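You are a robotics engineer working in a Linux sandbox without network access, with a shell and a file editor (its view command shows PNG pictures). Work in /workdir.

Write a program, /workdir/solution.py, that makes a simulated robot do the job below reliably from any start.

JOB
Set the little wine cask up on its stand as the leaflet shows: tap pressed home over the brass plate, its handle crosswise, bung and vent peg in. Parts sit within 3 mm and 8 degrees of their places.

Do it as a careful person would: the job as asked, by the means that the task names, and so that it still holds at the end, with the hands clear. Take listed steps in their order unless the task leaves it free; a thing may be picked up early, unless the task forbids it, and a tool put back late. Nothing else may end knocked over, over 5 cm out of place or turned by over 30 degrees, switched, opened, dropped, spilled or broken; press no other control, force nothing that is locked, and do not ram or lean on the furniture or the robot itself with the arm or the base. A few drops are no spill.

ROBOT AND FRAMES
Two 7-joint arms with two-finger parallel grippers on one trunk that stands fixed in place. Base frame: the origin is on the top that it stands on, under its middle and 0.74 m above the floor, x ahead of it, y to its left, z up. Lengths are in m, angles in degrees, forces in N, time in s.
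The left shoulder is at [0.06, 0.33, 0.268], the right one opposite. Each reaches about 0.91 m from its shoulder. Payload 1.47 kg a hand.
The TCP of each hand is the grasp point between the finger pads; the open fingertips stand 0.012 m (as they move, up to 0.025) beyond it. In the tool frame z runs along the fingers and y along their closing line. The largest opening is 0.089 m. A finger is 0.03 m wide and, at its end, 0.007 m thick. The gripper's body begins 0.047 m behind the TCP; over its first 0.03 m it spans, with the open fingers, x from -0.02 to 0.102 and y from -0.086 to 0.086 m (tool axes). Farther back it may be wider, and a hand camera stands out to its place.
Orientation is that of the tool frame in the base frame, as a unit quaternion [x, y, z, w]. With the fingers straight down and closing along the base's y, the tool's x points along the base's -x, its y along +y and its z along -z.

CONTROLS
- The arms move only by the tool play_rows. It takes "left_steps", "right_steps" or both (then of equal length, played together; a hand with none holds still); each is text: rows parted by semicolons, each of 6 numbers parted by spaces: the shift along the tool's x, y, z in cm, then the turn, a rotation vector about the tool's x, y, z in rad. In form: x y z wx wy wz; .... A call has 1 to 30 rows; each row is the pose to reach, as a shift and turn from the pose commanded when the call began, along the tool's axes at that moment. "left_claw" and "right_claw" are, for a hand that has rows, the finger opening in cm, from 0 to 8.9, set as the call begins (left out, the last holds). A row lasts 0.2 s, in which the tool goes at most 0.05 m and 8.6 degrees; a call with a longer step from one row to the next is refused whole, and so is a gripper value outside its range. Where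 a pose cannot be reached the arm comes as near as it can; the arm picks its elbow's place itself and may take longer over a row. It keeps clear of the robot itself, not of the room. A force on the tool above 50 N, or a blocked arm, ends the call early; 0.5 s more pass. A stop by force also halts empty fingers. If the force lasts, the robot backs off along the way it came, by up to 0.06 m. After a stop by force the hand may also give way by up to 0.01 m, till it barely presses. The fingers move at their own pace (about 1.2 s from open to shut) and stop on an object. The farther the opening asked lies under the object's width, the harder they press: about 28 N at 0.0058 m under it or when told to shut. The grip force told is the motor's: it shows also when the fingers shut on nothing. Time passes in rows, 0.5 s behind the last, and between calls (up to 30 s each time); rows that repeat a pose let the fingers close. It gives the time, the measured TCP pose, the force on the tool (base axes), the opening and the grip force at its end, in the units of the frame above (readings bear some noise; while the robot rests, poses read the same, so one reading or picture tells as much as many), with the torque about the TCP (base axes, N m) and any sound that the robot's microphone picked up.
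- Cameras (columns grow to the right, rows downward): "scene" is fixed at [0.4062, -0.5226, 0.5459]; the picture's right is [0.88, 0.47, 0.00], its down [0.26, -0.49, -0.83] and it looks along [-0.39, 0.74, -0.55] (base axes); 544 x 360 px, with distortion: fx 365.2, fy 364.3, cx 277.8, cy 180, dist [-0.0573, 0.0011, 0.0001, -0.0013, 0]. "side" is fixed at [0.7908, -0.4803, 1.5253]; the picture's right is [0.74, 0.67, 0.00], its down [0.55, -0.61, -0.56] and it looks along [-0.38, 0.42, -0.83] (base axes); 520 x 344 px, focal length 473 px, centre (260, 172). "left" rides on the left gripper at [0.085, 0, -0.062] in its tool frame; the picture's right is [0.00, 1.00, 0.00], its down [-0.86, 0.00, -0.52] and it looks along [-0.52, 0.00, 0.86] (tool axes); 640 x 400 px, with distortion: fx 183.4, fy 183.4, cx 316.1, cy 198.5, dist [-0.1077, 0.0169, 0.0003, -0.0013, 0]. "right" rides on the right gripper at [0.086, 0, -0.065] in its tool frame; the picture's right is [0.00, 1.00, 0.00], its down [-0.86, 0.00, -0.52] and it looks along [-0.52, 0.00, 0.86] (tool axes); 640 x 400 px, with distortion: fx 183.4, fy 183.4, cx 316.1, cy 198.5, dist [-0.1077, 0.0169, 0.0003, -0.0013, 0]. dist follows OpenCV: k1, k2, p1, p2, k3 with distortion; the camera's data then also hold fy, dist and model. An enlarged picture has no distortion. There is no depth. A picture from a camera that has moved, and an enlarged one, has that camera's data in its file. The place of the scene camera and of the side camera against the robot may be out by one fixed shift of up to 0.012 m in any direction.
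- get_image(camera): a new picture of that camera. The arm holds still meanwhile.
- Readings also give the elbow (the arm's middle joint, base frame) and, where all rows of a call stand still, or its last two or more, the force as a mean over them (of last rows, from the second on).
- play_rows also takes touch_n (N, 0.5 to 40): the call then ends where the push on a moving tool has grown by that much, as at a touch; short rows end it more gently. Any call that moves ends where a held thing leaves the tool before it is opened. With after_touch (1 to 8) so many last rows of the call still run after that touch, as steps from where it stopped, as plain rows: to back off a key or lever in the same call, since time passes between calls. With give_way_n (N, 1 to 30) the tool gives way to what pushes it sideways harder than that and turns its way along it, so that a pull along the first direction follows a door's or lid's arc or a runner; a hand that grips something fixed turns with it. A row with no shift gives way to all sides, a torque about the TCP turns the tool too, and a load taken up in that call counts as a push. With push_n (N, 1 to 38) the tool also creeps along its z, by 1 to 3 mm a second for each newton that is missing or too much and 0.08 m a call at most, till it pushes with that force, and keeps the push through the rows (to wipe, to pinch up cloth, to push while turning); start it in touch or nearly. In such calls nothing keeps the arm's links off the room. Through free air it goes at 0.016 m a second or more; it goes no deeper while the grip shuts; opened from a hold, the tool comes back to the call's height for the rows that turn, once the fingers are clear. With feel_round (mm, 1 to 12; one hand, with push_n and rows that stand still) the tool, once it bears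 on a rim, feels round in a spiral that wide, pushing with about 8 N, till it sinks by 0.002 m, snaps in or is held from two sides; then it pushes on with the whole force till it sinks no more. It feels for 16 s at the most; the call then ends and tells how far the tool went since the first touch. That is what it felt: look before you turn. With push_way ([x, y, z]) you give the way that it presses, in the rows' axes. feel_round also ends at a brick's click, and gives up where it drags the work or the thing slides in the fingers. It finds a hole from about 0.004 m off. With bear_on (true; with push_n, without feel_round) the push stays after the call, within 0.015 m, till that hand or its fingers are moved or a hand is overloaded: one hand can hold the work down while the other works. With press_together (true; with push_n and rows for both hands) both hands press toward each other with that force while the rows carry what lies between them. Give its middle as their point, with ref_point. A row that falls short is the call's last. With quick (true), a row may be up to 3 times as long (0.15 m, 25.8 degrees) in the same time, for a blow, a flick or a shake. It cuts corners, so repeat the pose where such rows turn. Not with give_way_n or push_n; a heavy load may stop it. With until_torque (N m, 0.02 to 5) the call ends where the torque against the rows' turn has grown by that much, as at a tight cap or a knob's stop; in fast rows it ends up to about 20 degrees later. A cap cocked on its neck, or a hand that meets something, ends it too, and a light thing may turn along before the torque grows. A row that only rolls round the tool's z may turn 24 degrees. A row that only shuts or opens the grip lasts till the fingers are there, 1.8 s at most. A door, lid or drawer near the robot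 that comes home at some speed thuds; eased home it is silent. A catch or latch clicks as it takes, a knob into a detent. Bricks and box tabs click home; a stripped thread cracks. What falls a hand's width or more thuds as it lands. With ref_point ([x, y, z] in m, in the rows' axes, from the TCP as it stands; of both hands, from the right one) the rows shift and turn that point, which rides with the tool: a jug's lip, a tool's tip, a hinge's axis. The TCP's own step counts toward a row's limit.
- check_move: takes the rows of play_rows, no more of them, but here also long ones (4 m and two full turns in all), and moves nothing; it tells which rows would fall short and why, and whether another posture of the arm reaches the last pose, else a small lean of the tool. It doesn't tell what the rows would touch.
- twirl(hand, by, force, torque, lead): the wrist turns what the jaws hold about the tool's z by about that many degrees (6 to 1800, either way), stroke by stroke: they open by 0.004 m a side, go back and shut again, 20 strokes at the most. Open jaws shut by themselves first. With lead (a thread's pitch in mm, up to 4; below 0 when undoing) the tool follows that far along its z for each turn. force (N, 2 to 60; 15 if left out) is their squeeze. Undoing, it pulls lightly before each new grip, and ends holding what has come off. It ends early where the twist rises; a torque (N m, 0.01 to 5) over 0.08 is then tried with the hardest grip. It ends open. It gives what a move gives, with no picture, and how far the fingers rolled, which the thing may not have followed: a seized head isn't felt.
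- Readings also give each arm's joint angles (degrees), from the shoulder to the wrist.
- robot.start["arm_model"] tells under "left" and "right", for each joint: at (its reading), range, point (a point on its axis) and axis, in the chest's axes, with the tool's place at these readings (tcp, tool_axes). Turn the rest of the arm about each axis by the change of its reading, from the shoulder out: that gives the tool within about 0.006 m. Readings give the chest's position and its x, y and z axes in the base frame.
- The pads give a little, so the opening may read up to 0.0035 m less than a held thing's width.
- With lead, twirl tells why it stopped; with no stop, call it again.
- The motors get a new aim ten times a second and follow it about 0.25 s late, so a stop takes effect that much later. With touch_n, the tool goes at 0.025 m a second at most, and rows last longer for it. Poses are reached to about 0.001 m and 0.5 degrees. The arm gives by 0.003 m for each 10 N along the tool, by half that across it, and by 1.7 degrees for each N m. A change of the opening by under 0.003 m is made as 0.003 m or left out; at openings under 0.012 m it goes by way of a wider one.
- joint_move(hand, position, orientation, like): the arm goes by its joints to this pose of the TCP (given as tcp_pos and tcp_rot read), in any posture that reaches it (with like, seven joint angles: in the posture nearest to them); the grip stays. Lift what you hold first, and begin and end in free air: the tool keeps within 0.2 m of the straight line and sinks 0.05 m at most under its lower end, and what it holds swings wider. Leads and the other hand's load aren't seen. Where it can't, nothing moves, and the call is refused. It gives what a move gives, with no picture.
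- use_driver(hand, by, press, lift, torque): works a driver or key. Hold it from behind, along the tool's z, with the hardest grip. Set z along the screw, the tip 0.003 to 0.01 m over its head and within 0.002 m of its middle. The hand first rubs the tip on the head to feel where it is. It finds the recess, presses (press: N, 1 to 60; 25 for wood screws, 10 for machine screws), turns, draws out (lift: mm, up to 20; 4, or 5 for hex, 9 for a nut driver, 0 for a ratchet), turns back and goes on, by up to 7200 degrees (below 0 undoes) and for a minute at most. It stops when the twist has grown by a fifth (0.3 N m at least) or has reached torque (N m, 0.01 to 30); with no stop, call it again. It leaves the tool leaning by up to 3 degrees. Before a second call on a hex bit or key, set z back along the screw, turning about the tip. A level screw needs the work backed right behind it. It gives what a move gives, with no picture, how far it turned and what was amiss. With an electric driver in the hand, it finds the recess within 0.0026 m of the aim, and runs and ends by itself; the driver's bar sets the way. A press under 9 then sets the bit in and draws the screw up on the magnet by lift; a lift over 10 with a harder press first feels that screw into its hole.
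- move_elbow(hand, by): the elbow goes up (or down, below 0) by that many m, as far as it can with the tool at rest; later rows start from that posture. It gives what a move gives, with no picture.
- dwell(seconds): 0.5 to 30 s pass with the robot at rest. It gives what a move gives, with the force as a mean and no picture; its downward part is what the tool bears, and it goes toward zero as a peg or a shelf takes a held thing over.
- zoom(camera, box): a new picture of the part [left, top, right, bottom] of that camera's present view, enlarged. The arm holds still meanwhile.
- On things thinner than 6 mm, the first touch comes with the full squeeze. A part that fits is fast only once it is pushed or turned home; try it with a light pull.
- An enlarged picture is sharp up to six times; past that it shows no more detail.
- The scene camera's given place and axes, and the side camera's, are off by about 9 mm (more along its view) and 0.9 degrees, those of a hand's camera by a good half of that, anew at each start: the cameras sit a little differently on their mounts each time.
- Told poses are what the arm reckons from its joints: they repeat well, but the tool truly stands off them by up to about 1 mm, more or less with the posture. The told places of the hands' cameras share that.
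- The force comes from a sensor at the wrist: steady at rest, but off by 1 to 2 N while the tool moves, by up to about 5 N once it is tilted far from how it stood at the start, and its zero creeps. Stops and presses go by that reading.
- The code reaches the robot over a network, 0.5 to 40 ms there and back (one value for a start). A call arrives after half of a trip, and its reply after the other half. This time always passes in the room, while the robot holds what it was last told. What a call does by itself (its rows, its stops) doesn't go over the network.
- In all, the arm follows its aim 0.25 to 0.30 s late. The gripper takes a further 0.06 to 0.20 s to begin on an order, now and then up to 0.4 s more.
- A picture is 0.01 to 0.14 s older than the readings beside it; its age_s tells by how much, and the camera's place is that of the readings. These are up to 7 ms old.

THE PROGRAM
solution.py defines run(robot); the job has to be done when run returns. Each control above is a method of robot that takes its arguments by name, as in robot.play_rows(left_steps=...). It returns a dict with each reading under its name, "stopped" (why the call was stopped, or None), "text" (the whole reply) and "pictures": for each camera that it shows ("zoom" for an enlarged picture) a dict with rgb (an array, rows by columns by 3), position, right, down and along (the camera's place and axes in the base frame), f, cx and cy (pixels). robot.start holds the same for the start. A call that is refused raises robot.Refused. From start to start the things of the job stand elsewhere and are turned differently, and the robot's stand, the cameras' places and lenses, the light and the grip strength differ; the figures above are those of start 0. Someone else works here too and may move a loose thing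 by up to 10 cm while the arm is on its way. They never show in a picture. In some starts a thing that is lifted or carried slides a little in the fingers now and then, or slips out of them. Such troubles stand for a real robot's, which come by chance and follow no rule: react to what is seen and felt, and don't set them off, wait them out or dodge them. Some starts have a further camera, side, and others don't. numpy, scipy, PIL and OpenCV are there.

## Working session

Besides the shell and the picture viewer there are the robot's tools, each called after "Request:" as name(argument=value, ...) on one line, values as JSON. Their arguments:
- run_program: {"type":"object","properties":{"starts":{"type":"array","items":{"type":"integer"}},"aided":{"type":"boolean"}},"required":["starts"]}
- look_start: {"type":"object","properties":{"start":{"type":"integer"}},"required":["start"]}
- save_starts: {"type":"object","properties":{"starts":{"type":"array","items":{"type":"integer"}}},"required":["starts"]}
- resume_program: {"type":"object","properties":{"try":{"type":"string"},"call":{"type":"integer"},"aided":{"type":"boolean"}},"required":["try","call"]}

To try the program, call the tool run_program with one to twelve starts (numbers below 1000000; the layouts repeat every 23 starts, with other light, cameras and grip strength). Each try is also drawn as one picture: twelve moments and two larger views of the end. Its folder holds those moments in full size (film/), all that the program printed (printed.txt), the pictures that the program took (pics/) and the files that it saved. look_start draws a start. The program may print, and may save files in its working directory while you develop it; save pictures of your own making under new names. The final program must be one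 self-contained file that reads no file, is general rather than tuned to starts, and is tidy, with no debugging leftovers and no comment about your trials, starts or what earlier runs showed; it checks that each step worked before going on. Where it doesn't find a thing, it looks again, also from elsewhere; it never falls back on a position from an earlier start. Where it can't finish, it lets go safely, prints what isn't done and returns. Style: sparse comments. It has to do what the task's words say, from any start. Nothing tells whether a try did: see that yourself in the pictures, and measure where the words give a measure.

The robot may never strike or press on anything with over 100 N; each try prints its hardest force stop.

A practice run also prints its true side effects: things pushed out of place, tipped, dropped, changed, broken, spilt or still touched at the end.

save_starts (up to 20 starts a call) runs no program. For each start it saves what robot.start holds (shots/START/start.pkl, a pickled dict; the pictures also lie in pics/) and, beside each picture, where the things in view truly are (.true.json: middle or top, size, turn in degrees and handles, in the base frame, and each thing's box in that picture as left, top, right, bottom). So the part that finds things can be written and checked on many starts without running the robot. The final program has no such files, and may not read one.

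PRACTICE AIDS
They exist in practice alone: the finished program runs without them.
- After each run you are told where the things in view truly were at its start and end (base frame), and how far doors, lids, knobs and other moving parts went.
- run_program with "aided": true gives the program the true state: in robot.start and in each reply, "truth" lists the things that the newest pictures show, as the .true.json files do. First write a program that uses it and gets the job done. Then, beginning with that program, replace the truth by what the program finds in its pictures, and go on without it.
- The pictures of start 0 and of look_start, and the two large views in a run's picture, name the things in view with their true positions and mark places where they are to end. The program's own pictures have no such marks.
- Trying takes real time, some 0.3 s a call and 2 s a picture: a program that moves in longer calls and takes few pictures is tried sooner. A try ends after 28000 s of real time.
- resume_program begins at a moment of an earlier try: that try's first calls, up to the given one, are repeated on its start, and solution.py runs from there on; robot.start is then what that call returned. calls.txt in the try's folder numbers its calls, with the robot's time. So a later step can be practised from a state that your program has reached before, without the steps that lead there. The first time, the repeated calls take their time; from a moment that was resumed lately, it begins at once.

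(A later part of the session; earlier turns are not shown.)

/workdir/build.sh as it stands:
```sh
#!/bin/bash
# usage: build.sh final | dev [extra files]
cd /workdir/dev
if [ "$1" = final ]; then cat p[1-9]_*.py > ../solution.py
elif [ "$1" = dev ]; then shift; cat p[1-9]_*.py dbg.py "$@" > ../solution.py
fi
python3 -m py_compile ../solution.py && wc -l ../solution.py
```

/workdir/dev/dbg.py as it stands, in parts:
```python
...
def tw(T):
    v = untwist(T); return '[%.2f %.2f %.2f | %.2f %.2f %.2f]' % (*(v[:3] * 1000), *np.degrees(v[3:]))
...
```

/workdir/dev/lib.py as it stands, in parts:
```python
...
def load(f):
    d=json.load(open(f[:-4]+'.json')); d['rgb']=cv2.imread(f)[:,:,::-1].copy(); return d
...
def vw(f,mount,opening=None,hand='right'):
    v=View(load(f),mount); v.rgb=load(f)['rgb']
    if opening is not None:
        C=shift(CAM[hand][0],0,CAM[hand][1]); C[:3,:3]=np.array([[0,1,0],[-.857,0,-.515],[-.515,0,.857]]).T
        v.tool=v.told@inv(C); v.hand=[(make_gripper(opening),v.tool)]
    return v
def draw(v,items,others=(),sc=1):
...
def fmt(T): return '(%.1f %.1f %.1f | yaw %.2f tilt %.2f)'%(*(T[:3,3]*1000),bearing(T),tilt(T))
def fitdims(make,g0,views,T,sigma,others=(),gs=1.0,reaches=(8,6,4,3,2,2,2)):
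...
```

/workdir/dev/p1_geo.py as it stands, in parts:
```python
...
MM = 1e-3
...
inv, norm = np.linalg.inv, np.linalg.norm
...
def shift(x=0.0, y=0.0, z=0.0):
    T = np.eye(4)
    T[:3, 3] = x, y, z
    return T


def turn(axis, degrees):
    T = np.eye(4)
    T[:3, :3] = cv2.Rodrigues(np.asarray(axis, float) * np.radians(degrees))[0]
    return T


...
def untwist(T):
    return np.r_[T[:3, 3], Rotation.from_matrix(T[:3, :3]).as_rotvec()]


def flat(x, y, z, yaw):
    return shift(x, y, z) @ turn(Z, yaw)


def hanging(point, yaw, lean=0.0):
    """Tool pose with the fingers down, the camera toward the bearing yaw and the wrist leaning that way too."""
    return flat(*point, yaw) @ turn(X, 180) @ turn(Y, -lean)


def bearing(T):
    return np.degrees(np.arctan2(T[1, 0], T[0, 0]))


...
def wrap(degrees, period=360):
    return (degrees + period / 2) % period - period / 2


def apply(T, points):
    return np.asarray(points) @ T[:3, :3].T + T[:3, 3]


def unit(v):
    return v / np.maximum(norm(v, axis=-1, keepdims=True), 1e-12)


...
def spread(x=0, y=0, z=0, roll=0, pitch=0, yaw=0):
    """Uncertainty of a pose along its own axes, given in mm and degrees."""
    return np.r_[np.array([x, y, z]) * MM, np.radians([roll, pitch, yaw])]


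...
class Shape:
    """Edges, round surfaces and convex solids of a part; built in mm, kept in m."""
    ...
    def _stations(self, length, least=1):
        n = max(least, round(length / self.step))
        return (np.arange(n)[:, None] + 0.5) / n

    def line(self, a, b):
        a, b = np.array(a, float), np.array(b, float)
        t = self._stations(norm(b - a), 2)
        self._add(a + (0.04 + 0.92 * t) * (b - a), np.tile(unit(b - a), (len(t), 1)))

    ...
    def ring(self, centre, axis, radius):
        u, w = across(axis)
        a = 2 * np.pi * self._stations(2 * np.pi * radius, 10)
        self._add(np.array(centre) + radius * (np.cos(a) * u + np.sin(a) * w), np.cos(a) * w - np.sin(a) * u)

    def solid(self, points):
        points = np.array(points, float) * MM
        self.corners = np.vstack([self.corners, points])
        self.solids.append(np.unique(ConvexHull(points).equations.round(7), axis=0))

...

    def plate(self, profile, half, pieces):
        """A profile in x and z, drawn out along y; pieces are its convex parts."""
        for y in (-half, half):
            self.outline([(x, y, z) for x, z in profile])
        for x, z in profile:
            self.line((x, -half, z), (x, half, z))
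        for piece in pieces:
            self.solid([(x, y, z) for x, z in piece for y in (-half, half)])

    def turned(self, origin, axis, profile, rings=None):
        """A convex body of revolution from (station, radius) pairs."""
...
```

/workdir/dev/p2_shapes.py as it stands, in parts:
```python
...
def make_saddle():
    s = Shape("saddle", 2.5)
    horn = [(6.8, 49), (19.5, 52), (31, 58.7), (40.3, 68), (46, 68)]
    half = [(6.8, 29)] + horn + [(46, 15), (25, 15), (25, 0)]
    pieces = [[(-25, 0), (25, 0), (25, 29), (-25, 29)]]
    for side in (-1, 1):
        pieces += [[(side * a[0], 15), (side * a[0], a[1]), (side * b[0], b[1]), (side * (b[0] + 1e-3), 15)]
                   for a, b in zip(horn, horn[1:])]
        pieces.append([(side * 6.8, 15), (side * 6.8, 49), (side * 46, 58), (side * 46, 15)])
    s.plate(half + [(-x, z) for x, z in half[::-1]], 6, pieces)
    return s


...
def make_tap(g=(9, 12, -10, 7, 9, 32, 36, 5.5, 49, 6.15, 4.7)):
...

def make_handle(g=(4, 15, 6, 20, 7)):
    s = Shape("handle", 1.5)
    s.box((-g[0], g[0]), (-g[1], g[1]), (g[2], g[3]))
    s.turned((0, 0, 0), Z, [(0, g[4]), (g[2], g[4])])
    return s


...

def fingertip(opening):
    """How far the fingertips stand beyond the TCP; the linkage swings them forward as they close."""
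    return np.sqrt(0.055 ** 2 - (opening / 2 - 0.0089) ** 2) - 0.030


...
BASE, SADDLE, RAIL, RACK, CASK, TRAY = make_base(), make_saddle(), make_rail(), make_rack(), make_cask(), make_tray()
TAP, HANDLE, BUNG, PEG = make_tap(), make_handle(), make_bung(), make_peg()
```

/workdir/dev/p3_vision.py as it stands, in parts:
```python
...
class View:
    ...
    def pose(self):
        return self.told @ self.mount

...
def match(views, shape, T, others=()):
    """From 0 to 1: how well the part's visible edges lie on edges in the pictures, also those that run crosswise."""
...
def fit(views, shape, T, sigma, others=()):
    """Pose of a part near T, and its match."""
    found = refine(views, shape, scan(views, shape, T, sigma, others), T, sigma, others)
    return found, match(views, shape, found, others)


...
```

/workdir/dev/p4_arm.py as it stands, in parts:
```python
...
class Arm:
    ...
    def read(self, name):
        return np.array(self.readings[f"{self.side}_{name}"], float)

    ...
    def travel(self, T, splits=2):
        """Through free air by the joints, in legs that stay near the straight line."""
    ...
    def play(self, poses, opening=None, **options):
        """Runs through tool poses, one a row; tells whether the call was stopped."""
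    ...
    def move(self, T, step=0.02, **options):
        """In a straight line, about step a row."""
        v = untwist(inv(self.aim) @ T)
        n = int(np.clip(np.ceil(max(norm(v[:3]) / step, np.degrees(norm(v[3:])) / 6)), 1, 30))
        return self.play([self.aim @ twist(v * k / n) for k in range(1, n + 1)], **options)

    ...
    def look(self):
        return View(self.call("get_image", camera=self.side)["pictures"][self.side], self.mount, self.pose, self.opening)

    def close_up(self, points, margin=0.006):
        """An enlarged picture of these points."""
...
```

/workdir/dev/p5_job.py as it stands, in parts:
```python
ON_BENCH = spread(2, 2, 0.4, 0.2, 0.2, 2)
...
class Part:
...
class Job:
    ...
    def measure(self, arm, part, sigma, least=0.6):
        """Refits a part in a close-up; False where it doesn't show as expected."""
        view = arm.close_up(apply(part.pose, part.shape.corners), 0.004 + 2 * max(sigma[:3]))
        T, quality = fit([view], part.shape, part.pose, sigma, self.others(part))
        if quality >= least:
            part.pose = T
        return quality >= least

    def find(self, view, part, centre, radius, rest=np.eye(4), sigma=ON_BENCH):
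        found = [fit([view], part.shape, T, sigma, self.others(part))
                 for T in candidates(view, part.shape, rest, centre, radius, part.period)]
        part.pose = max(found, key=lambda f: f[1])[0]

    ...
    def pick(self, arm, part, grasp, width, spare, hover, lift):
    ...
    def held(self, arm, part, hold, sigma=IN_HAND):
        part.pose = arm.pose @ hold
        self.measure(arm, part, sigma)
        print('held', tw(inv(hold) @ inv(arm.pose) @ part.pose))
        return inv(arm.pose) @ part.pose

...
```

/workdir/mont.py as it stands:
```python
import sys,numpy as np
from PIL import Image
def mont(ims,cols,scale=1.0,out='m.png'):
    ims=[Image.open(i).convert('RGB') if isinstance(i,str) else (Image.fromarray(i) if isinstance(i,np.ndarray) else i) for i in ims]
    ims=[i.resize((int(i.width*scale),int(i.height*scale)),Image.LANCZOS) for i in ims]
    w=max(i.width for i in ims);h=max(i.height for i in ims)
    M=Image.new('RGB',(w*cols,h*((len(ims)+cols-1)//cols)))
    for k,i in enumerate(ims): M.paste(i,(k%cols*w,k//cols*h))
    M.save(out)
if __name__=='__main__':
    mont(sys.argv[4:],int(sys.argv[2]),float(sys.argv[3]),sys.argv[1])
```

```bash
cd /workdir && sed -n '28,200p' runs/011_start6/log.txt | cut -c1-215 | grep -v "^  fit0.. \(rack\|rail\) views \[3\]" | sed 's/right_claw/claw/; s/M \[[^]]*\]//'
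```

```text
  fit017 base views [17] (217.2 106.9 3.2 | yaw 93.91 tilt 0.11) m 0.83 moved [1.63 2.45 3.22 | -0.05 -0.10 0.18]
   #18 t=35.9 l joint {} (219.4 50.5 190.4 | yaw 89.84 tilt 179.89) F [-0.6  0.2 -0.1]  op 88.8/0N  [ -8.   9.  74. 120. 170. -58. -19.]
  fit018 base views [19] (220.8 108.7 3.1 | yaw 93.91 tilt 0.09) m 0.81 moved [3.25 -1.26 3.09 | 0.08 0.02 0.17]
   #20 t=40.3 l joint {} (168.0 86.6 120.1 | yaw 20.04 tilt 179.77) F [-0.2 -0.5 -0.4]  op 88.8/0N  [157. -15. -81. 138. 158. -46. -68.]
  fit019 base views [21] (223.9 106.1 3.2 | yaw 93.90 tilt 0.12) m 0.81 moved [0.42 -4.17 3.23 | -0.05 -0.12 0.16]
   #22 t=43.0 l joint {} (180.3 144.4 160.2 | yaw -44.77 tilt 179.74) F [-0.3  0.   0.1]  op 88.8/0N  [ 107.  -19.  -40.  144.  164.  -52. -146.]
  fit020 base views [23] (223.3 101.8 3.3 | yaw 93.88 tilt 0.16) m 0.80 moved [-3.78 -3.29 3.25 | -0.14 -0.06 0.15]
   #24 t=45.4 l joint {} (239.4 372.4 204.9 | yaw 21.37 tilt 176.36) F [-0.2  0.1 -0.5]  op 88.8/0N  [  46.  -41.  -39.  148.  156.  -65. -134.]
   #25 t=47.3 l joint {} (300.4 600.3 249.9 | yaw 90.00 tilt 179.84) F [-0.2 -0.3 -0.1]  op 88.8/0N  [  67.  -31.  -90.  107.  148.  -75. -105.]
   #26 t=50.3 r joint {} (208.8 -119.9 111.6 | yaw -90.25 tilt 168.15) F [-0.2 -0.1 -0.1]  op 88.8/0N  [ 34. -26.  27. 159.   6.  55. 143.]
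   #27 t=52.3 r play_ {'claw': 3.2} (208.9 -119.8 111.8 | yaw -90.24 tilt 168.23) F [-0.3  0.  -0.2]  op 32.0/0N  
  fit021 saddle views [28] (210.6 -119.6 0.0 | yaw -89.90 tilt 0.08) m 0.68 moved [0.31 1.36 0.03 | 0.08 -0.02 0.22]
   #29 t=53.4 r play_ {} (210.6 -119.3 77.0 | yaw -90.23 tilt 168.15) F [-0.3  0.   0. ]  op 32.0/0N  
   #30 t=55.5 r play_ {'touch_n': 5} (210.6 -119.0 42.6 | yaw -89.67 tilt 167.98) F [-0.5 -0.2  0.3]  op 32.0/0N  
   #31 t=57.1 r play_ {'claw': 0} (210.8 -118.7 42.9 | yaw -89.68 tilt 168.06) F [0.9 0.8 2.6]  op 11.9/28N  
   #32 t=59.4 r play_ {} (210.5 -119.8 67.1 | yaw -89.67 tilt 167.98) F [-0.2 -0.2 -0.4]  op 11.9/28N  
   #33 t=60.8 r play_ {} (210.5 -119.7 137.2 | yaw -89.66 tilt 168.06) F [-0.5 -0.1 -0.4]  op 11.9/28N  
   #34 t=62.7 r joint {} (218.0 121.3 137.7 | yaw 4.05 tilt 167.95) F [-1.1 -0.2  0. ]  op 11.9/28N  [ 43.   7.  32. 127. -22.  46.  86.]
  fit022 saddle views [35] (219.2 121.2 91.4 | yaw 4.17 tilt 1.04) m 0.78 moved [0.17 0.18 -3.47 | -0.27 -0.81 0.38]
  fit023 base views [36] (219.5 105.6 0.3 | yaw 93.83 tilt 0.06) m 0.83 moved [0.90 0.95 0.34 | 0.00 -0.05 -0.07]
   #37 t=64.3 r play_ {} (218.4 120.6 69.6 | yaw 3.41 tilt 168.95) F [-0.8 -0.5  0.2]  op 11.9/28N  
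   #38 t=67.8 r play_ {'touch_n': 3} (218.0 120.4 51.9 | yaw 3.41 tilt 168.95) F [-0.4 -0.5  0.9]  op 11.9/28N stopped in row 14 (right hand): the force on the tool changed by as much as was ask
   #39 t=69.5 r play_ {'push_n': 12, 'push_way': [-0.19142362951039302, 0.008168447994880975, 0.981473520031194]} (218.1 120.8 51.7 | yaw 3.54 tilt 168.96) F [-1.9 -5.7 12.1]  op 11.9/28N  
  fit024 saddle views [40] (218.3 120.9 4.6 | yaw 3.54 tilt 0.18) m 0.77 moved [-0.15 -0.13 -0.70 | -0.22 -0.20 -0.22]
   #41 t=71.4 r play_ {'claw': 3.5000000000000004} (218.0 120.6 51.6 | yaw 3.42 tilt 168.96) F [-0.8 -0.6  0.6]  op 34.3/0N  
   #42 t=72.9 r play_ {} (217.8 120.0 137.2 | yaw 3.41 tilt 168.95) F [-0.7 -0.8  0.5]  op 34.3/0N  
  fit025 saddle views [43] (218.7 121.0 5.1 | yaw 3.52 tilt 0.13) m 0.78 moved [0.36 0.05 0.46 | 0.18 0.03 -0.01]
  fit026 base views [44] (219.5 105.4 0.1 | yaw 93.84 tilt 0.08) m 0.83 moved [-0.20 -0.00 -0.20 | -0.05 -0.01 0.01]
   #45 t=75.4 r joint {} (139.1 -119.1 112.0 | yaw -90.25 tilt 168.15) F [-0.3  0.1  0.2]  op 34.3/0N  [ 51. -33.  23. 164.  10.  59. 154.]
   #46 t=76.3 r play_ {'claw': 3.2} (139.2 -119.1 112.0 | yaw -90.07 tilt 168.07) F [-0.3  0.   0.1]  op 31.7/0N  
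  fit027 saddle views [47] (139.9 -119.7 -0.0 | yaw -89.97 tilt 0.03) m 0.74 moved [0.51 0.68 -0.02 | -0.03 -0.00 0.14]
   #48 t=77.4 r play_ {} (140.0 -120.2 76.8 | yaw -90.07 tilt 167.99) F [-0.3 -0.3  0.2]  op 31.7/0N  
   #49 t=79.9 r play_ {'touch_n': 5} (139.5 -119.5 42.4 | yaw -90.08 tilt 168.15) F [-0.6  0.1  1. ]  op 31.4/0N stopped in row 8 (right hand): the force on the tool changed by as much as was as
   #50 t=81.5 r play_ {'claw': 0} (139.6 -119.5 42.7 | yaw -90.25 tilt 168.15) F [ 0.  -0.1  1.2]  op 11.9/28N  
   #51 t=83.8 r play_ {} (140.3 -119.7 67.3 | yaw -90.08 tilt 168.15) F [-0.3  0.1 -0.4]  op 11.9/28N  
   #52 t=85.2 r play_ {} (139.6 -119.6 138.4 | yaw -90.16 tilt 168.14) F [-0.3  0.1 -0.3]  op 11.9/28N  
   #53 t=87.5 r joint {} (223.7 40.4 137.7 | yaw 3.44 tilt 167.82) F [-0.9 -0.6  0.3]  op 11.9/28N  [ 27. -11.  43. 144.  -6.  40.  71.]
  fit028 saddle views [54] (223.9 40.7 94.9 | yaw 3.73 tilt 0.51) m 0.81 moved [-0.25 -0.16 -0.07 | 0.20 -0.04 -0.02]
  fit029 base views [55] (219.3 105.7 0.1 | yaw 93.84 tilt 0.10) m 0.90 moved [0.26 0.19 -0.07 | -0.03 0.12 0.00]
   #56 t=89.1 r play_ {} (223.7 40.5 65.2 | yaw 3.60 tilt 168.17) F [-0.9 -0.5  0.2]  op 11.9/28N  
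   #57 t=92.6 r play_ {'touch_n': 3} (224.0 40.9 47.9 | yaw 3.60 tilt 168.17) F [-0.6 -0.8  1. ]  op 11.9/28N stopped in row 15 (right hand): the force on the tool changed by as much as was aske
   #58 t=94.3 r play_ {'push_n': 12, 'push_way': [-0.20490652826560837, -0.004399729093533759, 0.9787716572613036]} (224.0 40.9 47.8 | yaw 3.72 tilt 168.17) F [-2.2 -5.4 10.5]  op 11.9/28N  
  fit030 saddle views [59] (224.0 40.9 4.8 | yaw 3.83 tilt 0.44) m 0.76 moved [0.05 0.08 -0.20 | -0.30 -0.15 -0.08]
   #60 t=96.3 r play_ {'claw': 3.5000000000000004} (223.9 40.9 48.1 | yaw 3.60 tilt 168.17) F [-0.7 -0.5  0.7]  op 35.3/0N  
   #61 t=97.8 r play_ {} (223.5 41.2 133.7 | yaw 3.60 tilt 168.17) F [-0.7 -0.6  0.6]  op 35.3/0N  
  fit031 saddle views [62] (224.1 41.2 5.5 | yaw 3.71 tilt 0.28) m 0.77 moved [0.20 0.29 0.66 | 0.26 -0.07 -0.13]
  fit032 base views [63] (219.4 105.9 -0.1 | yaw 93.81 tilt 0.17) m 0.88 moved [0.27 -0.09 -0.16 | -0.04 0.06 -0.03]
   #64 t=101.8 r joint {} (296.6 -149.0 129.5 | yaw 114.47 tilt 171.80) F [-0.5 -0.1  0.3]  op 35.3/0N  [ 21. -26.  22. 157.   2.  49. -75.]
   #65 t=102.9 r play_ {'claw': 2.6} (295.8 -148.1 129.3 | yaw 114.47 tilt 171.80) F [-0.3  0.   0.2]  op 26.4/0N  
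  fit033 rail views [66] (296.5 -148.4 -0.2 | yaw 114.74 tilt 0.12) m 0.96 moved [-0.09 -0.11 -0.15 | -0.12 -0.02 0.20]
   #67 t=104.2 r play_ {} (295.5 -148.5 78.0 | yaw 114.81 tilt 171.81) F [-0.6 -0.1  0. ]  op 26.4/0N  
   #68 t=106.8 r play_ {'touch_n': 5} (296.4 -148.3 28.7 | yaw 114.86 tilt 172.04) F [-0.3 -0.1  0.2]  op 26.4/0N  
   #69 t=108.3 r play_ {'claw': 0} (296.3 -148.3 28.5 | yaw 114.86 tilt 172.04) F [-0.4 -0.2  0.2]  op 11.9/28N  
   #70 t=110.6 r play_ {} (296.0 -148.5 53.8 | yaw 114.86 tilt 172.04) F [-0.5  0.1  0. ]  op 11.9/27N  
   #71 t=112.0 r play_ {} (295.7 -148.7 129.1 | yaw 114.86 tilt 172.04) F [-0.5  0.   0.2]  op 11.9/28N  
   #72 t=113.9 r joint {} (220.2 82.4 125.8 | yaw 93.70 tilt 172.10) F [-0.7 -0.1  0. ]  op 11.9/28N  [ 37.   9.  35. 124. -10.  56. -16.]
  fit034 rail views [73] (220.2 82.0 94.0 | yaw 93.80 tilt 1.15) m 0.94 moved [-0.33 0.33 -3.19 | -0.67 0.74 0.19]
  fit035 base views [74] (220.1 105.7 -0.1 | yaw 93.84 tilt 0.15) m 0.80 moved [-0.28 -0.73 -0.03 | 0.00 -0.03 0.03]
   #75 t=115.1 r play_ {} (222.2 81.2 91.1 | yaw 94.08 tilt 172.70) F [-0.3  0.2 -0.1]  op 11.9/28N  
   #76 t=117.8 r play_ {'touch_n': 3} (222.2 80.5 78.4 | yaw 94.01 tilt 172.54) F [-0.7  0.1  0.3]  op 11.9/28N stopped in row 11 (right hand): the force on the tool changed by as much as was as
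   #77 t=122.5 r play_ {'push_n': 12, 'feel_round': 2, 'push_way': [0.12959800978124578, 0.0073234455162629495, 0.9915395720829857]} (221.4 80.3 61.7 | yaw 93.74 tilt 172.05) F [-0.2  0.4  0.7] 
   #78 t=124.3 r play_ {'push_n': 12, 'push_way': [0.13828416900687265, 0.0016881485570730082, 0.9903911544215894]} (221.6 82.1 60.5 | yaw 93.90 tilt 172.61) F [-0.8 -2.2 10.9]  op 11.9/28N  
  fit036 rail views [79] (221.5 82.0 28.2 | yaw 94.25 tilt 1.56) m 0.78 moved [0.04 -0.19 -0.50 | 0.18 1.39 0.33]
   #80 t=126.1 r play_ {'claw': 3.0} (221.6 81.7 60.4 | yaw 93.90 tilt 172.61) F [-0.2 -0.1  0.2]  op 30.4/0N  
   #81 t=127.7 r play_ {} (221.0 81.6 145.4 | yaw 93.91 tilt 172.05) F [-0.3 -0.2 -0.3]  op 30.4/0N  
  fit037 rail views [82] (221.6 81.3 26.7 | yaw 93.84 tilt 0.49) m 0.95 moved [-0.62 -0.10 -1.47 | -0.11 -1.25 -0.42]
  fit038 base views [83] (219.9 105.7 -0.2 | yaw 93.71 tilt 0.11) m 0.81 moved [-0.05 0.25 -0.04 | 0.02 -0.03 -0.13]
   #84 t=130.5 r joint {} (129.6 130.5 240.1 | yaw -0.23 tilt 180.00) F [-0.2  0.   0.1]  op 30.4/0N  [ 45.  -1.  36. 116.   1.  65.  81.]
   #85 t=132.2 r play_ {'claw': 8.0} (130.1 129.3 240.0 | yaw 0.00 tilt 180.00) F [-0.1  0.1  0.2]  op 79.5/0N  
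  fit039 cask views [86] (59.2 150.4 57.8 | yaw 90.04 tilt 0.02) m 0.83 moved [0.38 0.76 -0.16 | 0.01 0.02 -0.87]
  fit040 cask views [86] (74.5 150.2 58.0 | yaw 87.33 tilt 0.02) m 0.44 moved [0.10 3.02 -0.02 | -0.00 0.02 0.21]
  fit041 cask views [86] (60.3 101.7 58.1 | yaw 89.97 tilt 0.04) m 0.46 moved [-0.75 2.19 0.08 | -0.01 -0.03 -0.94]
  fit042 cask views [86] (51.6 150.6 58.0 | yaw 89.63 tilt 0.04) m 0.58 moved [-1.52 -6.64 -0.03 | 0.01 -0.04 2.51]
  fit043 cask views [87] (59.5 150.5 58.1 | yaw 89.97 tilt 0.09) m 0.89 moved [0.08 -0.22 0.22 | -0.09 -0.01 -0.07]
   #88 t=134.2 r joint {} (59.0 150.4 194.1 | yaw 0.11 tilt 179.74) F [-0.4  0.1  0.4]  op 79.5/0N  [ 51.   5.  41. 118.  -4.  58.  93.]
   #89 t=135.1 r play_ {'claw': 7.8} (59.5 150.4 194.5 | yaw 0.00 tilt 180.00) F [-0.4 -0.1  0.1]  op 79.5/0N  
  fit044 cask views [90] (59.2 150.2 58.0 | yaw 90.01 tilt 0.07) m 0.85 moved [-0.23 0.22 -0.03 | 0.09 0.08 0.04]
   #91 t=136.4 r play_ {} (59.0 150.8 165.2 | yaw 0.00 tilt 180.00) F [-0.4  0.   0.3]  op 79.5/0N  
   #92 t=138.1 r play_ {'touch_n': 5} (59.3 150.5 135.1 | yaw 0.00 tilt 179.89) F [-0.4  0.2  0.2]  op 79.5/0N  
   #93 t=140.2 r play_ {'claw': 0} (59.0 150.4 135.1 | yaw 0.00 tilt 180.00) F [-0.3  1.3  0.3]  op 54.1/27N  
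   #94 t=142.5 r play_ {} (59.4 150.2 160.2 | yaw 0.11 tilt 180.00) F [-0.4  0.  -4.1]  op 54.1/28N  
   #95 t=143.9 r play_ {} (58.7 150.0 225.1 | yaw 0.00 tilt 179.89) F [-0.5 -0.3 -4.2]  op 54.1/28N  
   #96 t=145.3 r joint {} (221.4 81.0 221.2 | yaw 3.55 tilt 179.74) F [-0.5  0.  -3.9]  op 54.1/28N  [ 39.  -5.  29. 123.   3.  62.  63.]
  fit045 cask views [97] (221.9 80.7 144.2 | yaw 93.51 tilt 0.34) m 0.92 moved [0.17 -0.07 0.11 | 0.07 0.04 -0.06]
  fit046 base views [98] (219.3 105.5 -0.2 | yaw 93.87 tilt 0.12) m 0.86 moved [-0.15 0.56 -0.04 | -0.00 0.01 0.16]
   #99 t=146.6 r play_ {} (220.6 80.8 188.2 | yaw 4.01 tilt 179.74) F [-0.4  0.1 -3.9]  op 54.1/27N  
   #100 t=148.6 r play_ {'touch_n': 3} (220.7 80.9 181.1 | yaw 4.01 tilt 179.74) F [-0.2  0.  -2.6]  op 54.1/27N stopped in row 7 (right hand): the force on the tool changed by as much as was as
   #101 t=150.3 r play_ {'push_n': 12, 'push_way': [-0.003929021417470035, -0.002139645387302836, 0.9999899923040818]} (220.8 81.2 181.1 | yaw 4.01 tilt 179.84) F [-0.9 -2.9  6.9]  op 54.1/28N  
  fit047 cask views [102] (221.3 80.7 104.0 | yaw 94.02 tilt 0.18) m 0.89 moved [-0.37 -0.05 -0.14 | -0.01 -0.05 0.06]
   #103 t=152.6 r play_ {'claw': 7.5} (220.7 80.9 181.1 | yaw 4.01 tilt 179.84) F [-0.6  0.   0.4]  op 74.2/0N  
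   #104 t=153.9 r play_ {} (220.2 80.4 235.7 | yaw 4.01 tilt 179.74) F [-0.4 -0.1  0.2]  op 74.2/0N  
  fit048 cask views [105] (221.2 80.7 104.1 | yaw 93.97 tilt 0.21) m 0.85 moved [0.03 0.08 0.05 | 0.02 0.04 -0.05]
  fit049 base views [106] (219.2 105.7 -0.1 | yaw 93.89 tilt 0.14) m 0.89 moved [0.27 0.17 0.07 | -0.02 0.01 0.01]
   #107 t=156.5 r joint {} (329.7 -148.7 249.6 | yaw 0.00 tilt 179.77) F [-0.5  0.1  0.2]  op 74.2/0N  [ 18. -30.  13. 141.   7.  69.  27.]
   #108 t=158.1 l joint {} (255.0 417.7 209.6 | yaw 90.19 tilt 175.83) F [-0.1  0.4  0. ]  op 88.8/0N  [ 40. -35. -47. 141. 157. -65. -82.]
   #109 t=160.0 l joint {} (209.9 235.8 169.3 | yaw 93.89 tilt 180.00) F [ 0.3  0.3 -0.3]  op 88.8/0N  [ 81. -31. -33. 151. 160. -57. -24.]
   #113 t=161.2 l joint {} (211.3 215.8 129.2 | yaw 93.91 tilt 154.82) F [ 0.3  0.1 -0.2]  op 88.8/0N  [ 72. -46. -47. 162. 161. -39. -42.]
   #117 t=162.7 l joint {} (212.0 215.5 109.5 | yaw 63.82 tilt 154.71) F [-0.1 -0.1  0. ]  op 88.8/0N  [ 94. -42. -71. 154. 160. -43. -73.]
   #121 t=163.9 l joint {} (211.5 215.6 109.5 | yaw 33.83 tilt 154.90) F [ 0.2 -0.3  0. ]  op 88.8/0N  [114. -42. -83. 146. 156. -53. -93.]
```

View /workdir/runs/011_start6/film.png

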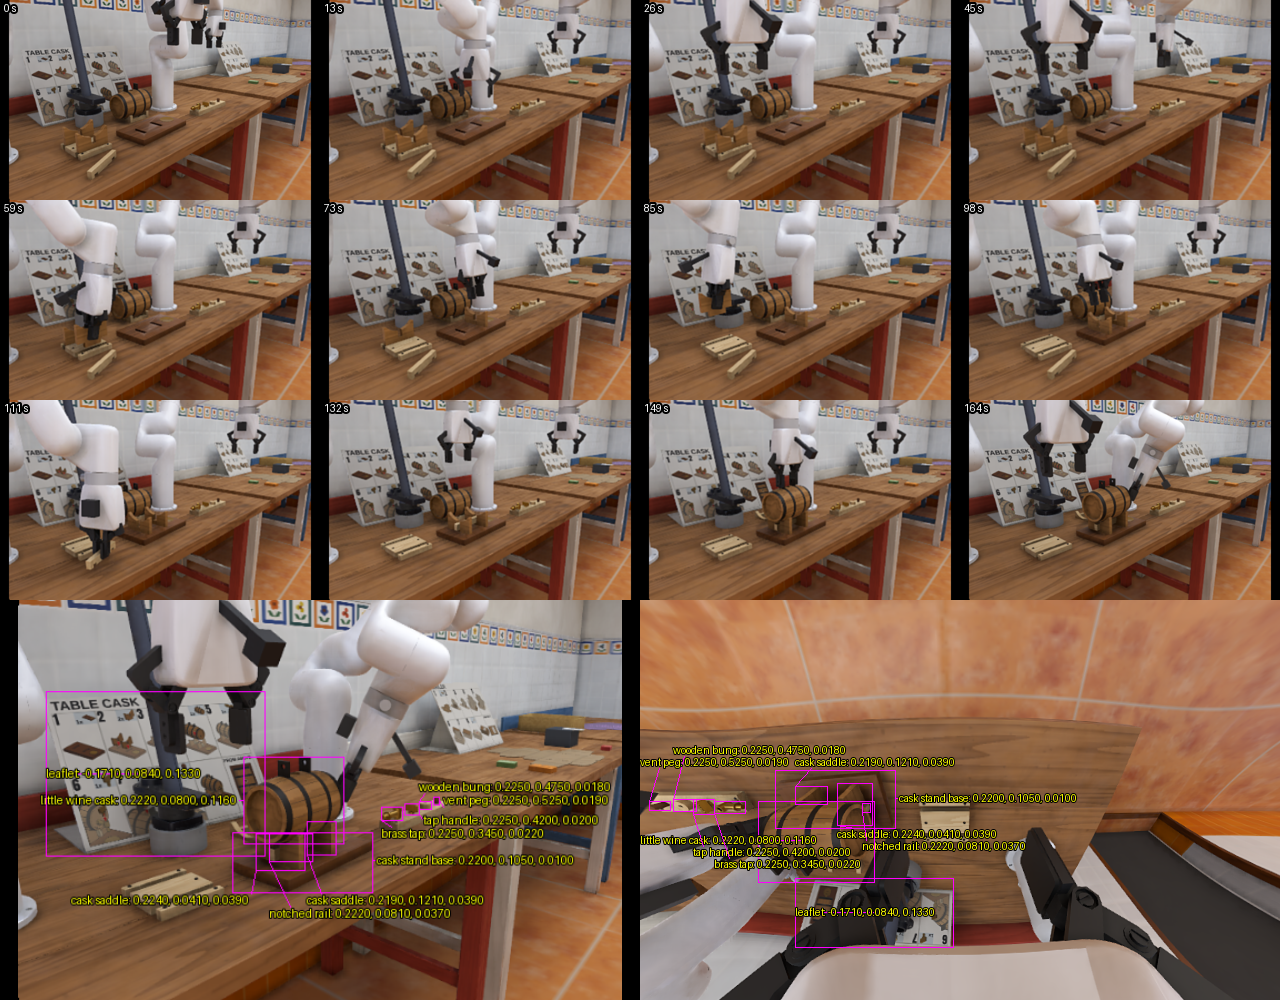

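```bash
cd /workdir && ls runs/011_start6/pics/*.png | tail -13 | xargs -n1 basename | tr '\n' ' '; python3 mont.py m.png 3 0.8 $(ls runs/011_start6/pics/*.png | tail -12); python3 mont.py m2.png 3 0.8 runs/011_start6/fit0{21,22,23,25,34,35,37,44,48}_0.jpg
```

```text
128_zoom.png 133_left.png 134_zoom.png 135_zoom.png 137_left.png 138_zoom.png 139_zoom.png 141_left.png 142_zoom.png 143_zoom.png 145_left.png 146_zoom.png 147_zoom.png 
```

View /workdir/m.png

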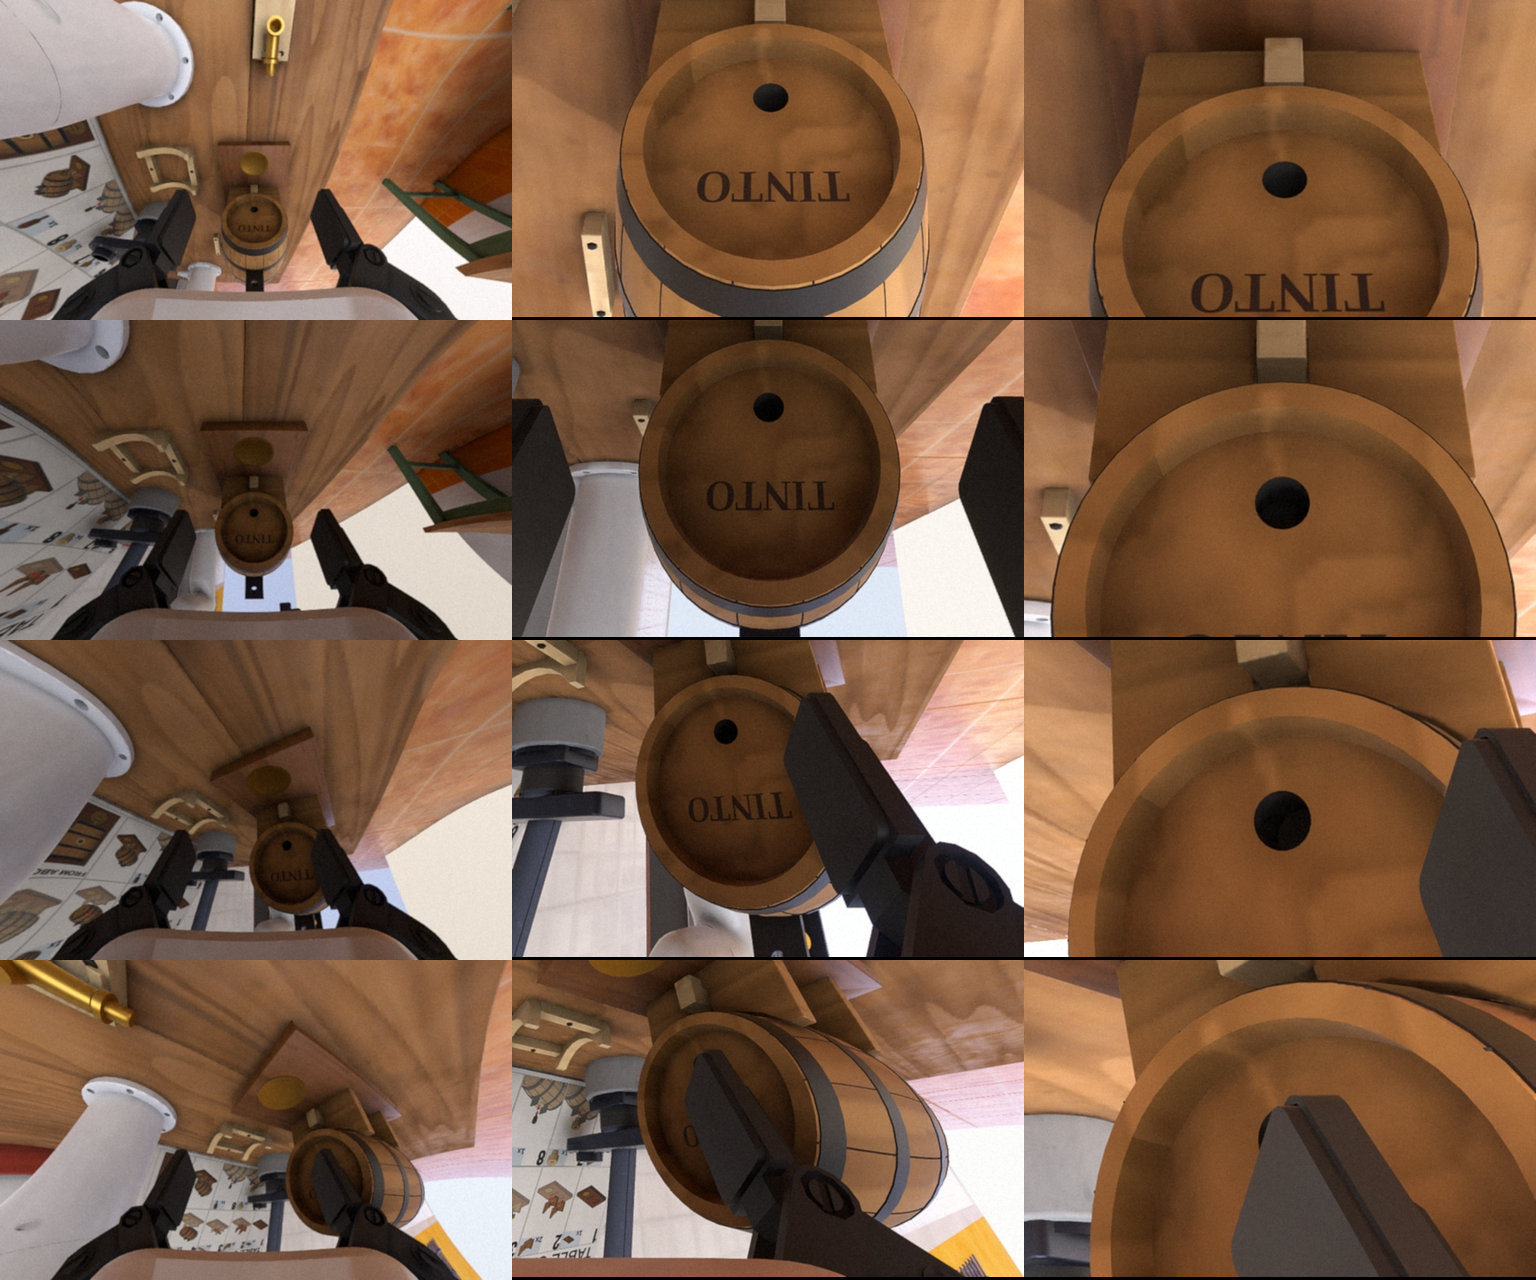

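View /workdir/m2.png

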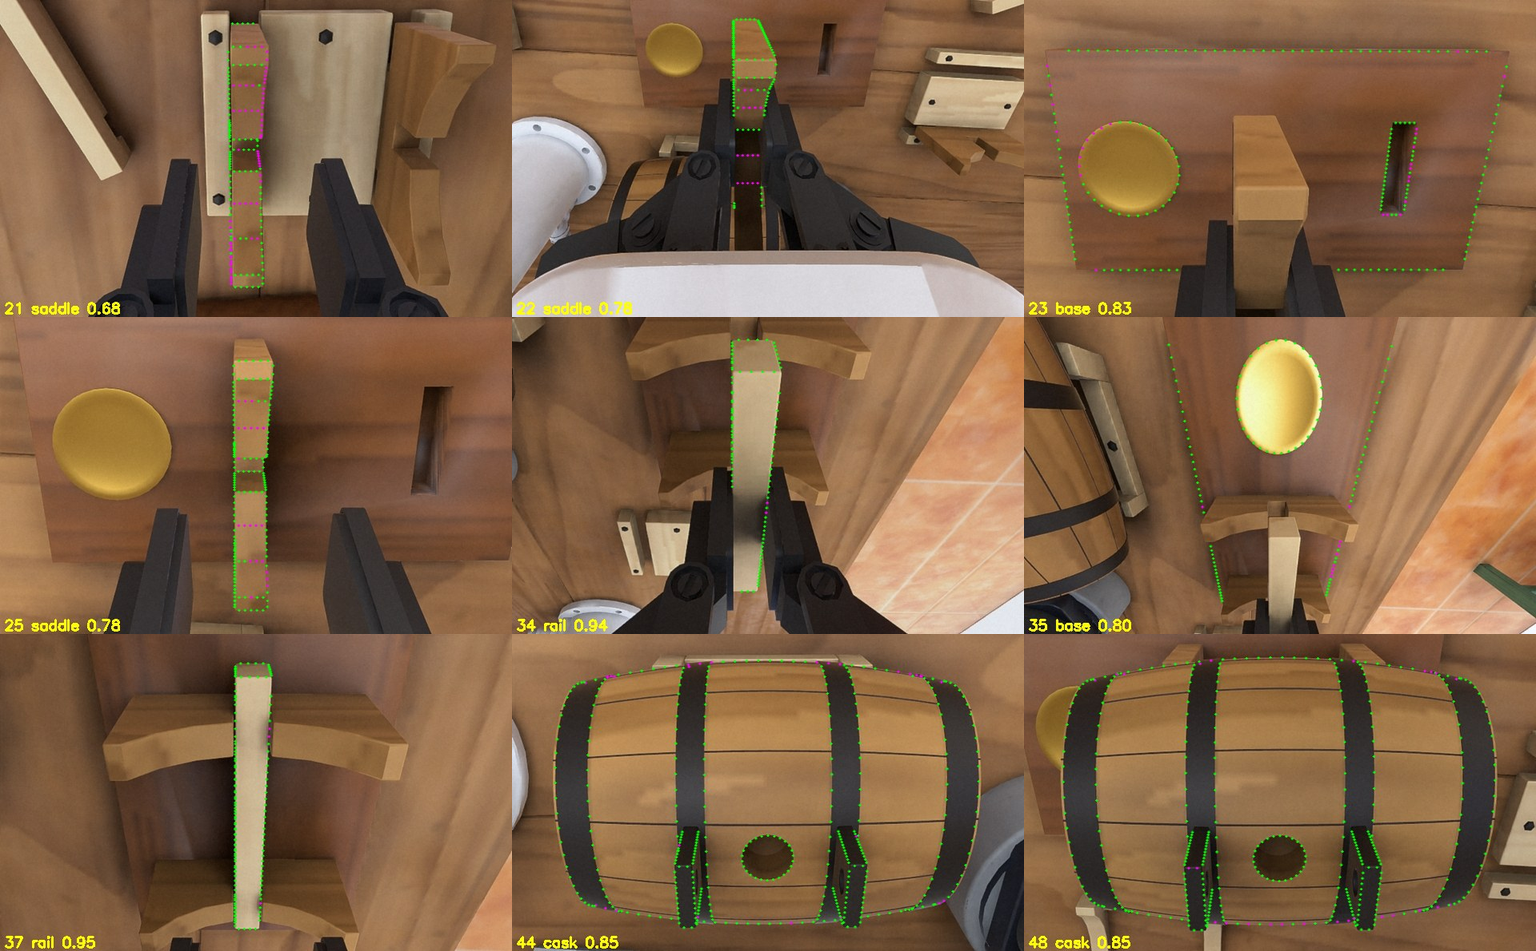

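```bash
cd /workdir && cat > dev/t5.py <<'E'
from lib import *
import pickle
mL,mR,poses=pickle.load(open('/workdir/runs/011_start6/state.pkl','rb'))
d='/workdir/runs/011_start6/pics/'
vs=[vw(d+f+'_zoom.png',mL) for f in ('134','135','138','139','143')]
def mk(g):
    s=Shape('head',3)
    s.ring((70,0,0),X,g[0]); s.ring((70,0,0),X,g[1])
    s.step=.7
    s.ring((g[2],g[5],g[3]),X,g[4])
    return s
T=poses[5]; print(fmt(T))
g,T2=fitdims(mk,(44.01,37.01,62.01,-22.01,5.61,0.01),vs,T,spread(1,1,1,0.01,.2,.2),gs=2,reaches=(25,20,15,8,6,4,3,2,2)); print(g,tw(inv(T)@T2) if 0 else untwist(inv(T)@T2)*1000,match(vs,mk(g),T2))
mont([draw(v,[(mk(g),T2)]) for v in vs],3,0.8,'/workdir/m.png')
E
cd dev && python3 t5.py
```

```text
(221.2 80.7 104.1 | yaw 93.97 tilt 0.21)
[ 44.3084  37.9059  60.0962 -20.117    5.8436   0.1069] [-0.6409 -0.8537  0.1706 -0.0001  3.6346  2.9607] 0.8355725870135218
```

View /workdir/m.png

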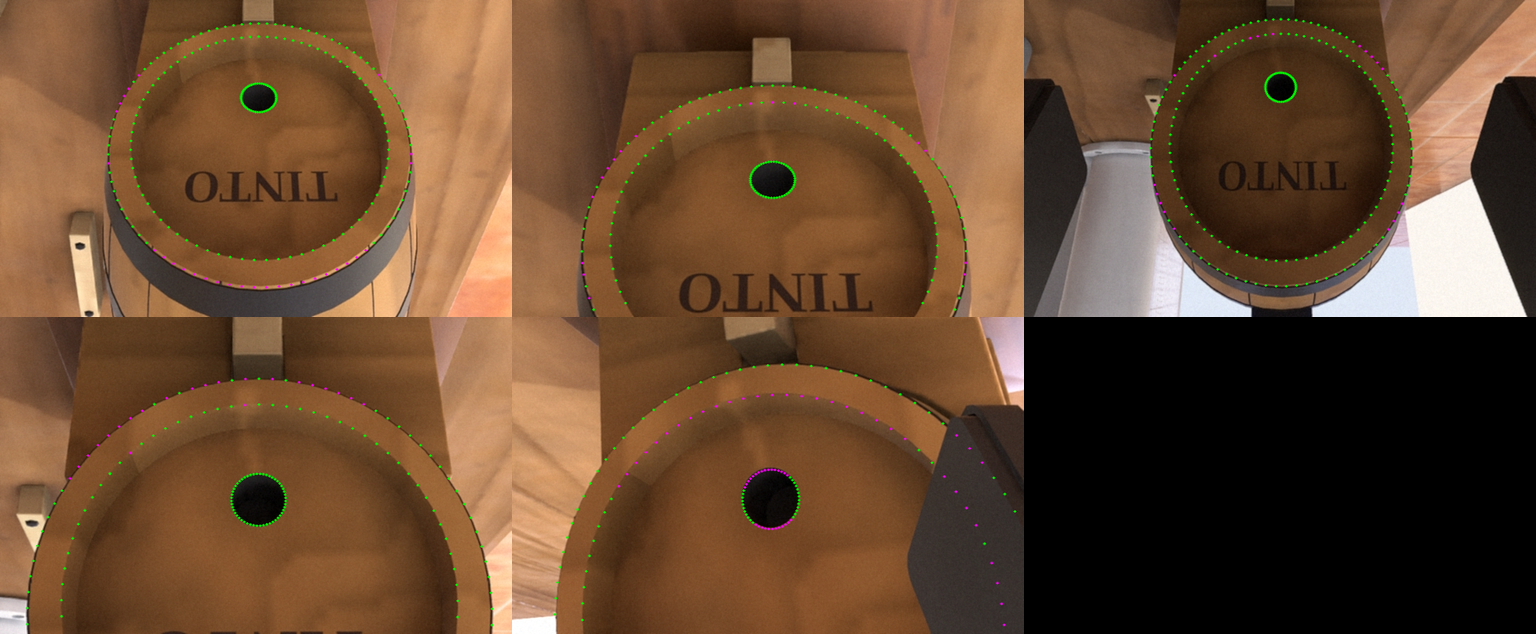

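```bash
cd /workdir
python3 - <<'E'
s=open('/workdir/dev/p2_shapes.py').read()
a=s.index("def make_handle"); b=s.index("def fingertip")
s=s[:a]+'''def make_handle(g=(4, 15, 6, 20, 7, 1.5, 4.4, 16, 1.0)):
    s = Shape("handle", 1.5)
    s.rounded((-g[0], g[0]), (-g[1], g[1]), (g[2], g[3]), g[5])
    s.turned((0, 0, 0), Z, [(0, g[4]), (g[2], g[4])])
    s.turned((0, 0, 0), Z, [(-g[7], g[6] - g[8]), (-g[7] + 1.5, g[6]), (0, g[6])], rings=[0])
    return s


def make_bung(g=(13, 12, 4.1, 8, 13, 1.0)):
    s = Shape("bung", 1.5)
    s.turned((0, 0, 0), Z, [(0, g[0]), (g[1], g[0])])
    s.ring((0, 0, g[1]), Z, g[2])
    s.turned((0, 0, 0), Z, [(-g[4], g[3] - g[5]), (-g[4] + 1.5, g[3]), (0, g[3])], rings=[0])
    return s


def make_peg(g=(5.9, 6.5, 14, 4.5, 17, 2.5, 15, 0.7)):
    s = Shape("vent peg", 1.2)
    s.turned((0, 0, 0), Z, [(0, g[0]), (g[2], g[1]), (g[4], g[3])], rings=[0, 2])
    s.turned((0, 0, 0), Z, [(-g[6], g[5] - g[7]), (-g[6] + 1.5, g[5]), (0, g[5])], rings=[0])
    return s


def make_head():
    s = Shape("cask head", 4)
    s.ring((70, 0, 0), X, 44.3)
    s.ring((70, 0, 0), X, 38)
    s.step = 0.7
    s.ring((60, 0, -20), X, 5.85)
    s.corners = s.points
    return s


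'''+s[b:]
s=s.replace("TAP, HANDLE, BUNG, PEG = make_tap(), make_handle(), make_bung(), make_peg()","HEAD, TAP, HANDLE, BUNG, PEG = make_head(), make_tap(), make_handle(), make_bung(), make_peg()")
s=s.replace("s.plate(half + [(-x, z) for x, z in half[::-1]], 6, pieces)","s.plate(half + [(-x, z) for x, z in half[::-1]], 6, pieces, smooth=(19.5, 31))")
open('/workdir/dev/p2_shapes.py','w').write(s)
s=open('/workdir/dev/p1_geo.py').read()
s=s.replace('''    def plate(self, profile, half, pieces):
        """A profile in x and z, drawn out along y; pieces are its convex parts."""''','''    def rounded(self, x, y, z, radius):
        """A box with rounded edges, which show only as outlines."""
        ends = np.array([x, y, z]) + (radius, -radius)
        corners = np.array([(a, b, c) for a in ends[0] for b in ends[1] for c in ends[2]])
        for k, axis in enumerate((X, Y, Z)):
            t = self._stations(ends[k, 1] - ends[k, 0]) * (ends[k, 1] - ends[k, 0])
            for start in corners[corners[:, k] == ends[k, 0]]:
                self.cones.append(((start + t * axis) * MM, np.full_like(t, radius * MM), 0, axis))
        ways = unit(np.array([(a, b, c) for a in (-1, 0, 1) for b in (-1, 0, 1) for c in (-1, 0, 1)], float))
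        self.solid((corners[:, None] + radius * ways).reshape(-1, 3))

    def plate(self, profile, half, pieces, smooth=()):
        """A profile in x and z, drawn out along y; pieces are its convex parts, smooth the x where it has no corner."""''')
s=s.replace('''        for x, z in profile:
            self.line((x, -half, z), (x, half, z))''','''        for x, z in profile:
            if abs(x) not in smooth:
                self.line((x, -half, z), (x, half, z))''')
open('/workdir/dev/p1_geo.py','w').write(s)
E
cat > dev/e3.py <<'E'


def resume(robot, start, statefile):
    st = pickle.load(open(f'/workdir/shots/{start}/start.pkl', 'rb'))
    now = dict(robot.start)
    class R: pass
    r = R(); r.start = st
    job = Job(r)
    for a in (job.left, job.right):
        a.robot = robot; a.readings.update({k: v for k, v in now.items() if k != 'pictures'}); a.aim = a.pose
    mL, mR, poses = pickle.load(open(statefile, 'rb'))
    job.left.mount[:], job.right.mount[:] = mL, mR
    for p, T in zip(job.parts, poses): p.pose = T
    return job


def run(robot):
    job = resume(robot, 6, '/workdir/runs/011_start6/state.pkl')
    arm = job.left
    arm.travel(hanging((0.24, 0.43, 0.16), 0 + 60))
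    job.find(arm.look(), job.tray, (0.2, 0.45), 0.2)
    job.tray.pose = flat(*job.tray.pose[:2, 3], 0, wrap(bearing(job.tray.pose) - 90, 180) + 90)
    job.measure(arm, job.tray, ON_BENCH)
    tap, handle, bung, peg, head = Part(TAP), Part(HANDLE), Part(BUNG), Part(PEG), Part(HEAD)
    job.parts += [tap, handle, bung, peg]
    tap.pose = job.tray.pose @ shift(-.08, 0, .0305) @ turn(Y, 2)
    for p, x in ((handle, -.025), (bung, .03), (peg, .08)):
        p.pose = job.tray.pose @ shift(x, 0, .018)
    for p in (tap, handle, bung, peg):
        job.measure(arm, p, spread(1.5, 1.5, .5, 1, 1, 1))
    hold = job.pick(arm, tap, hanging((0.0, 0, -0.008), -10, 12) @ shift(.005, 0, -.025), 0.018, 0.012, 0.05, 0.1)
    seat = shift(.096, 0, -.02)
    arm.travel(job.cask.pose @ shift(.045, 0, .01) @ seat @ inv(hold))
    hold = job.held(arm, tap, hold, spread(1.5, .3, 1.5, .3, 2, 2))
    head.pose = job.cask.pose
    view = arm.close_up(apply(head.pose, HEAD.points))
    head.pose, m = fit([view], HEAD, head.pose, spread(1, 1.5, 1, 1, .2, .2), [(TAP, tap.pose)])
    goal = head.pose @ seat @ inv(hold)
    def at(d): return head.pose @ shift(d, 0, 0) @ seat @ inv(hold)
    arm.move(at(.016))
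    arm.close_up(apply(head.pose, [(.06, 0, -.02), (.12, 0, -.02), (.06, 0, 0)]))
    arm.move(at(-.002), .001, touch_n=2)
    print('touch', tw(inv(head.pose @ seat) @ arm.pose @ hold), arm.read('ft_force'))
    for f in (3, 5, 8, 12):
        arm.play([arm.aim] * 8, push_n=f, push_way=(inv(arm.aim)[:3, :3] @ -head.pose[:3, 0]).tolist())
        print(f, tw(inv(head.pose @ seat) @ arm.pose @ hold), arm.read('ft_force'))
        arm.close_up(apply(head.pose, [(.06, 0, -.02), (.12, 0, -.02), (.06, 0, 0)]))
        if (inv(head.pose @ seat) @ arm.pose @ hold)[0, 3] < -0.004: break
    pickle.dump((job.left.mount, job.right.mount, [p.pose for p in job.parts]), open('state.pkl', 'wb'))
E
./build.sh dev e3.py; sed -n 105,109p runs/011_start6/calls.txt
```

```text
937 ../solution.py
105 153.9 s zoom
106 154.2 s zoom
107 156.5 s joint_move
108 158.1 s joint_move
109 160.0 s joint_move
```

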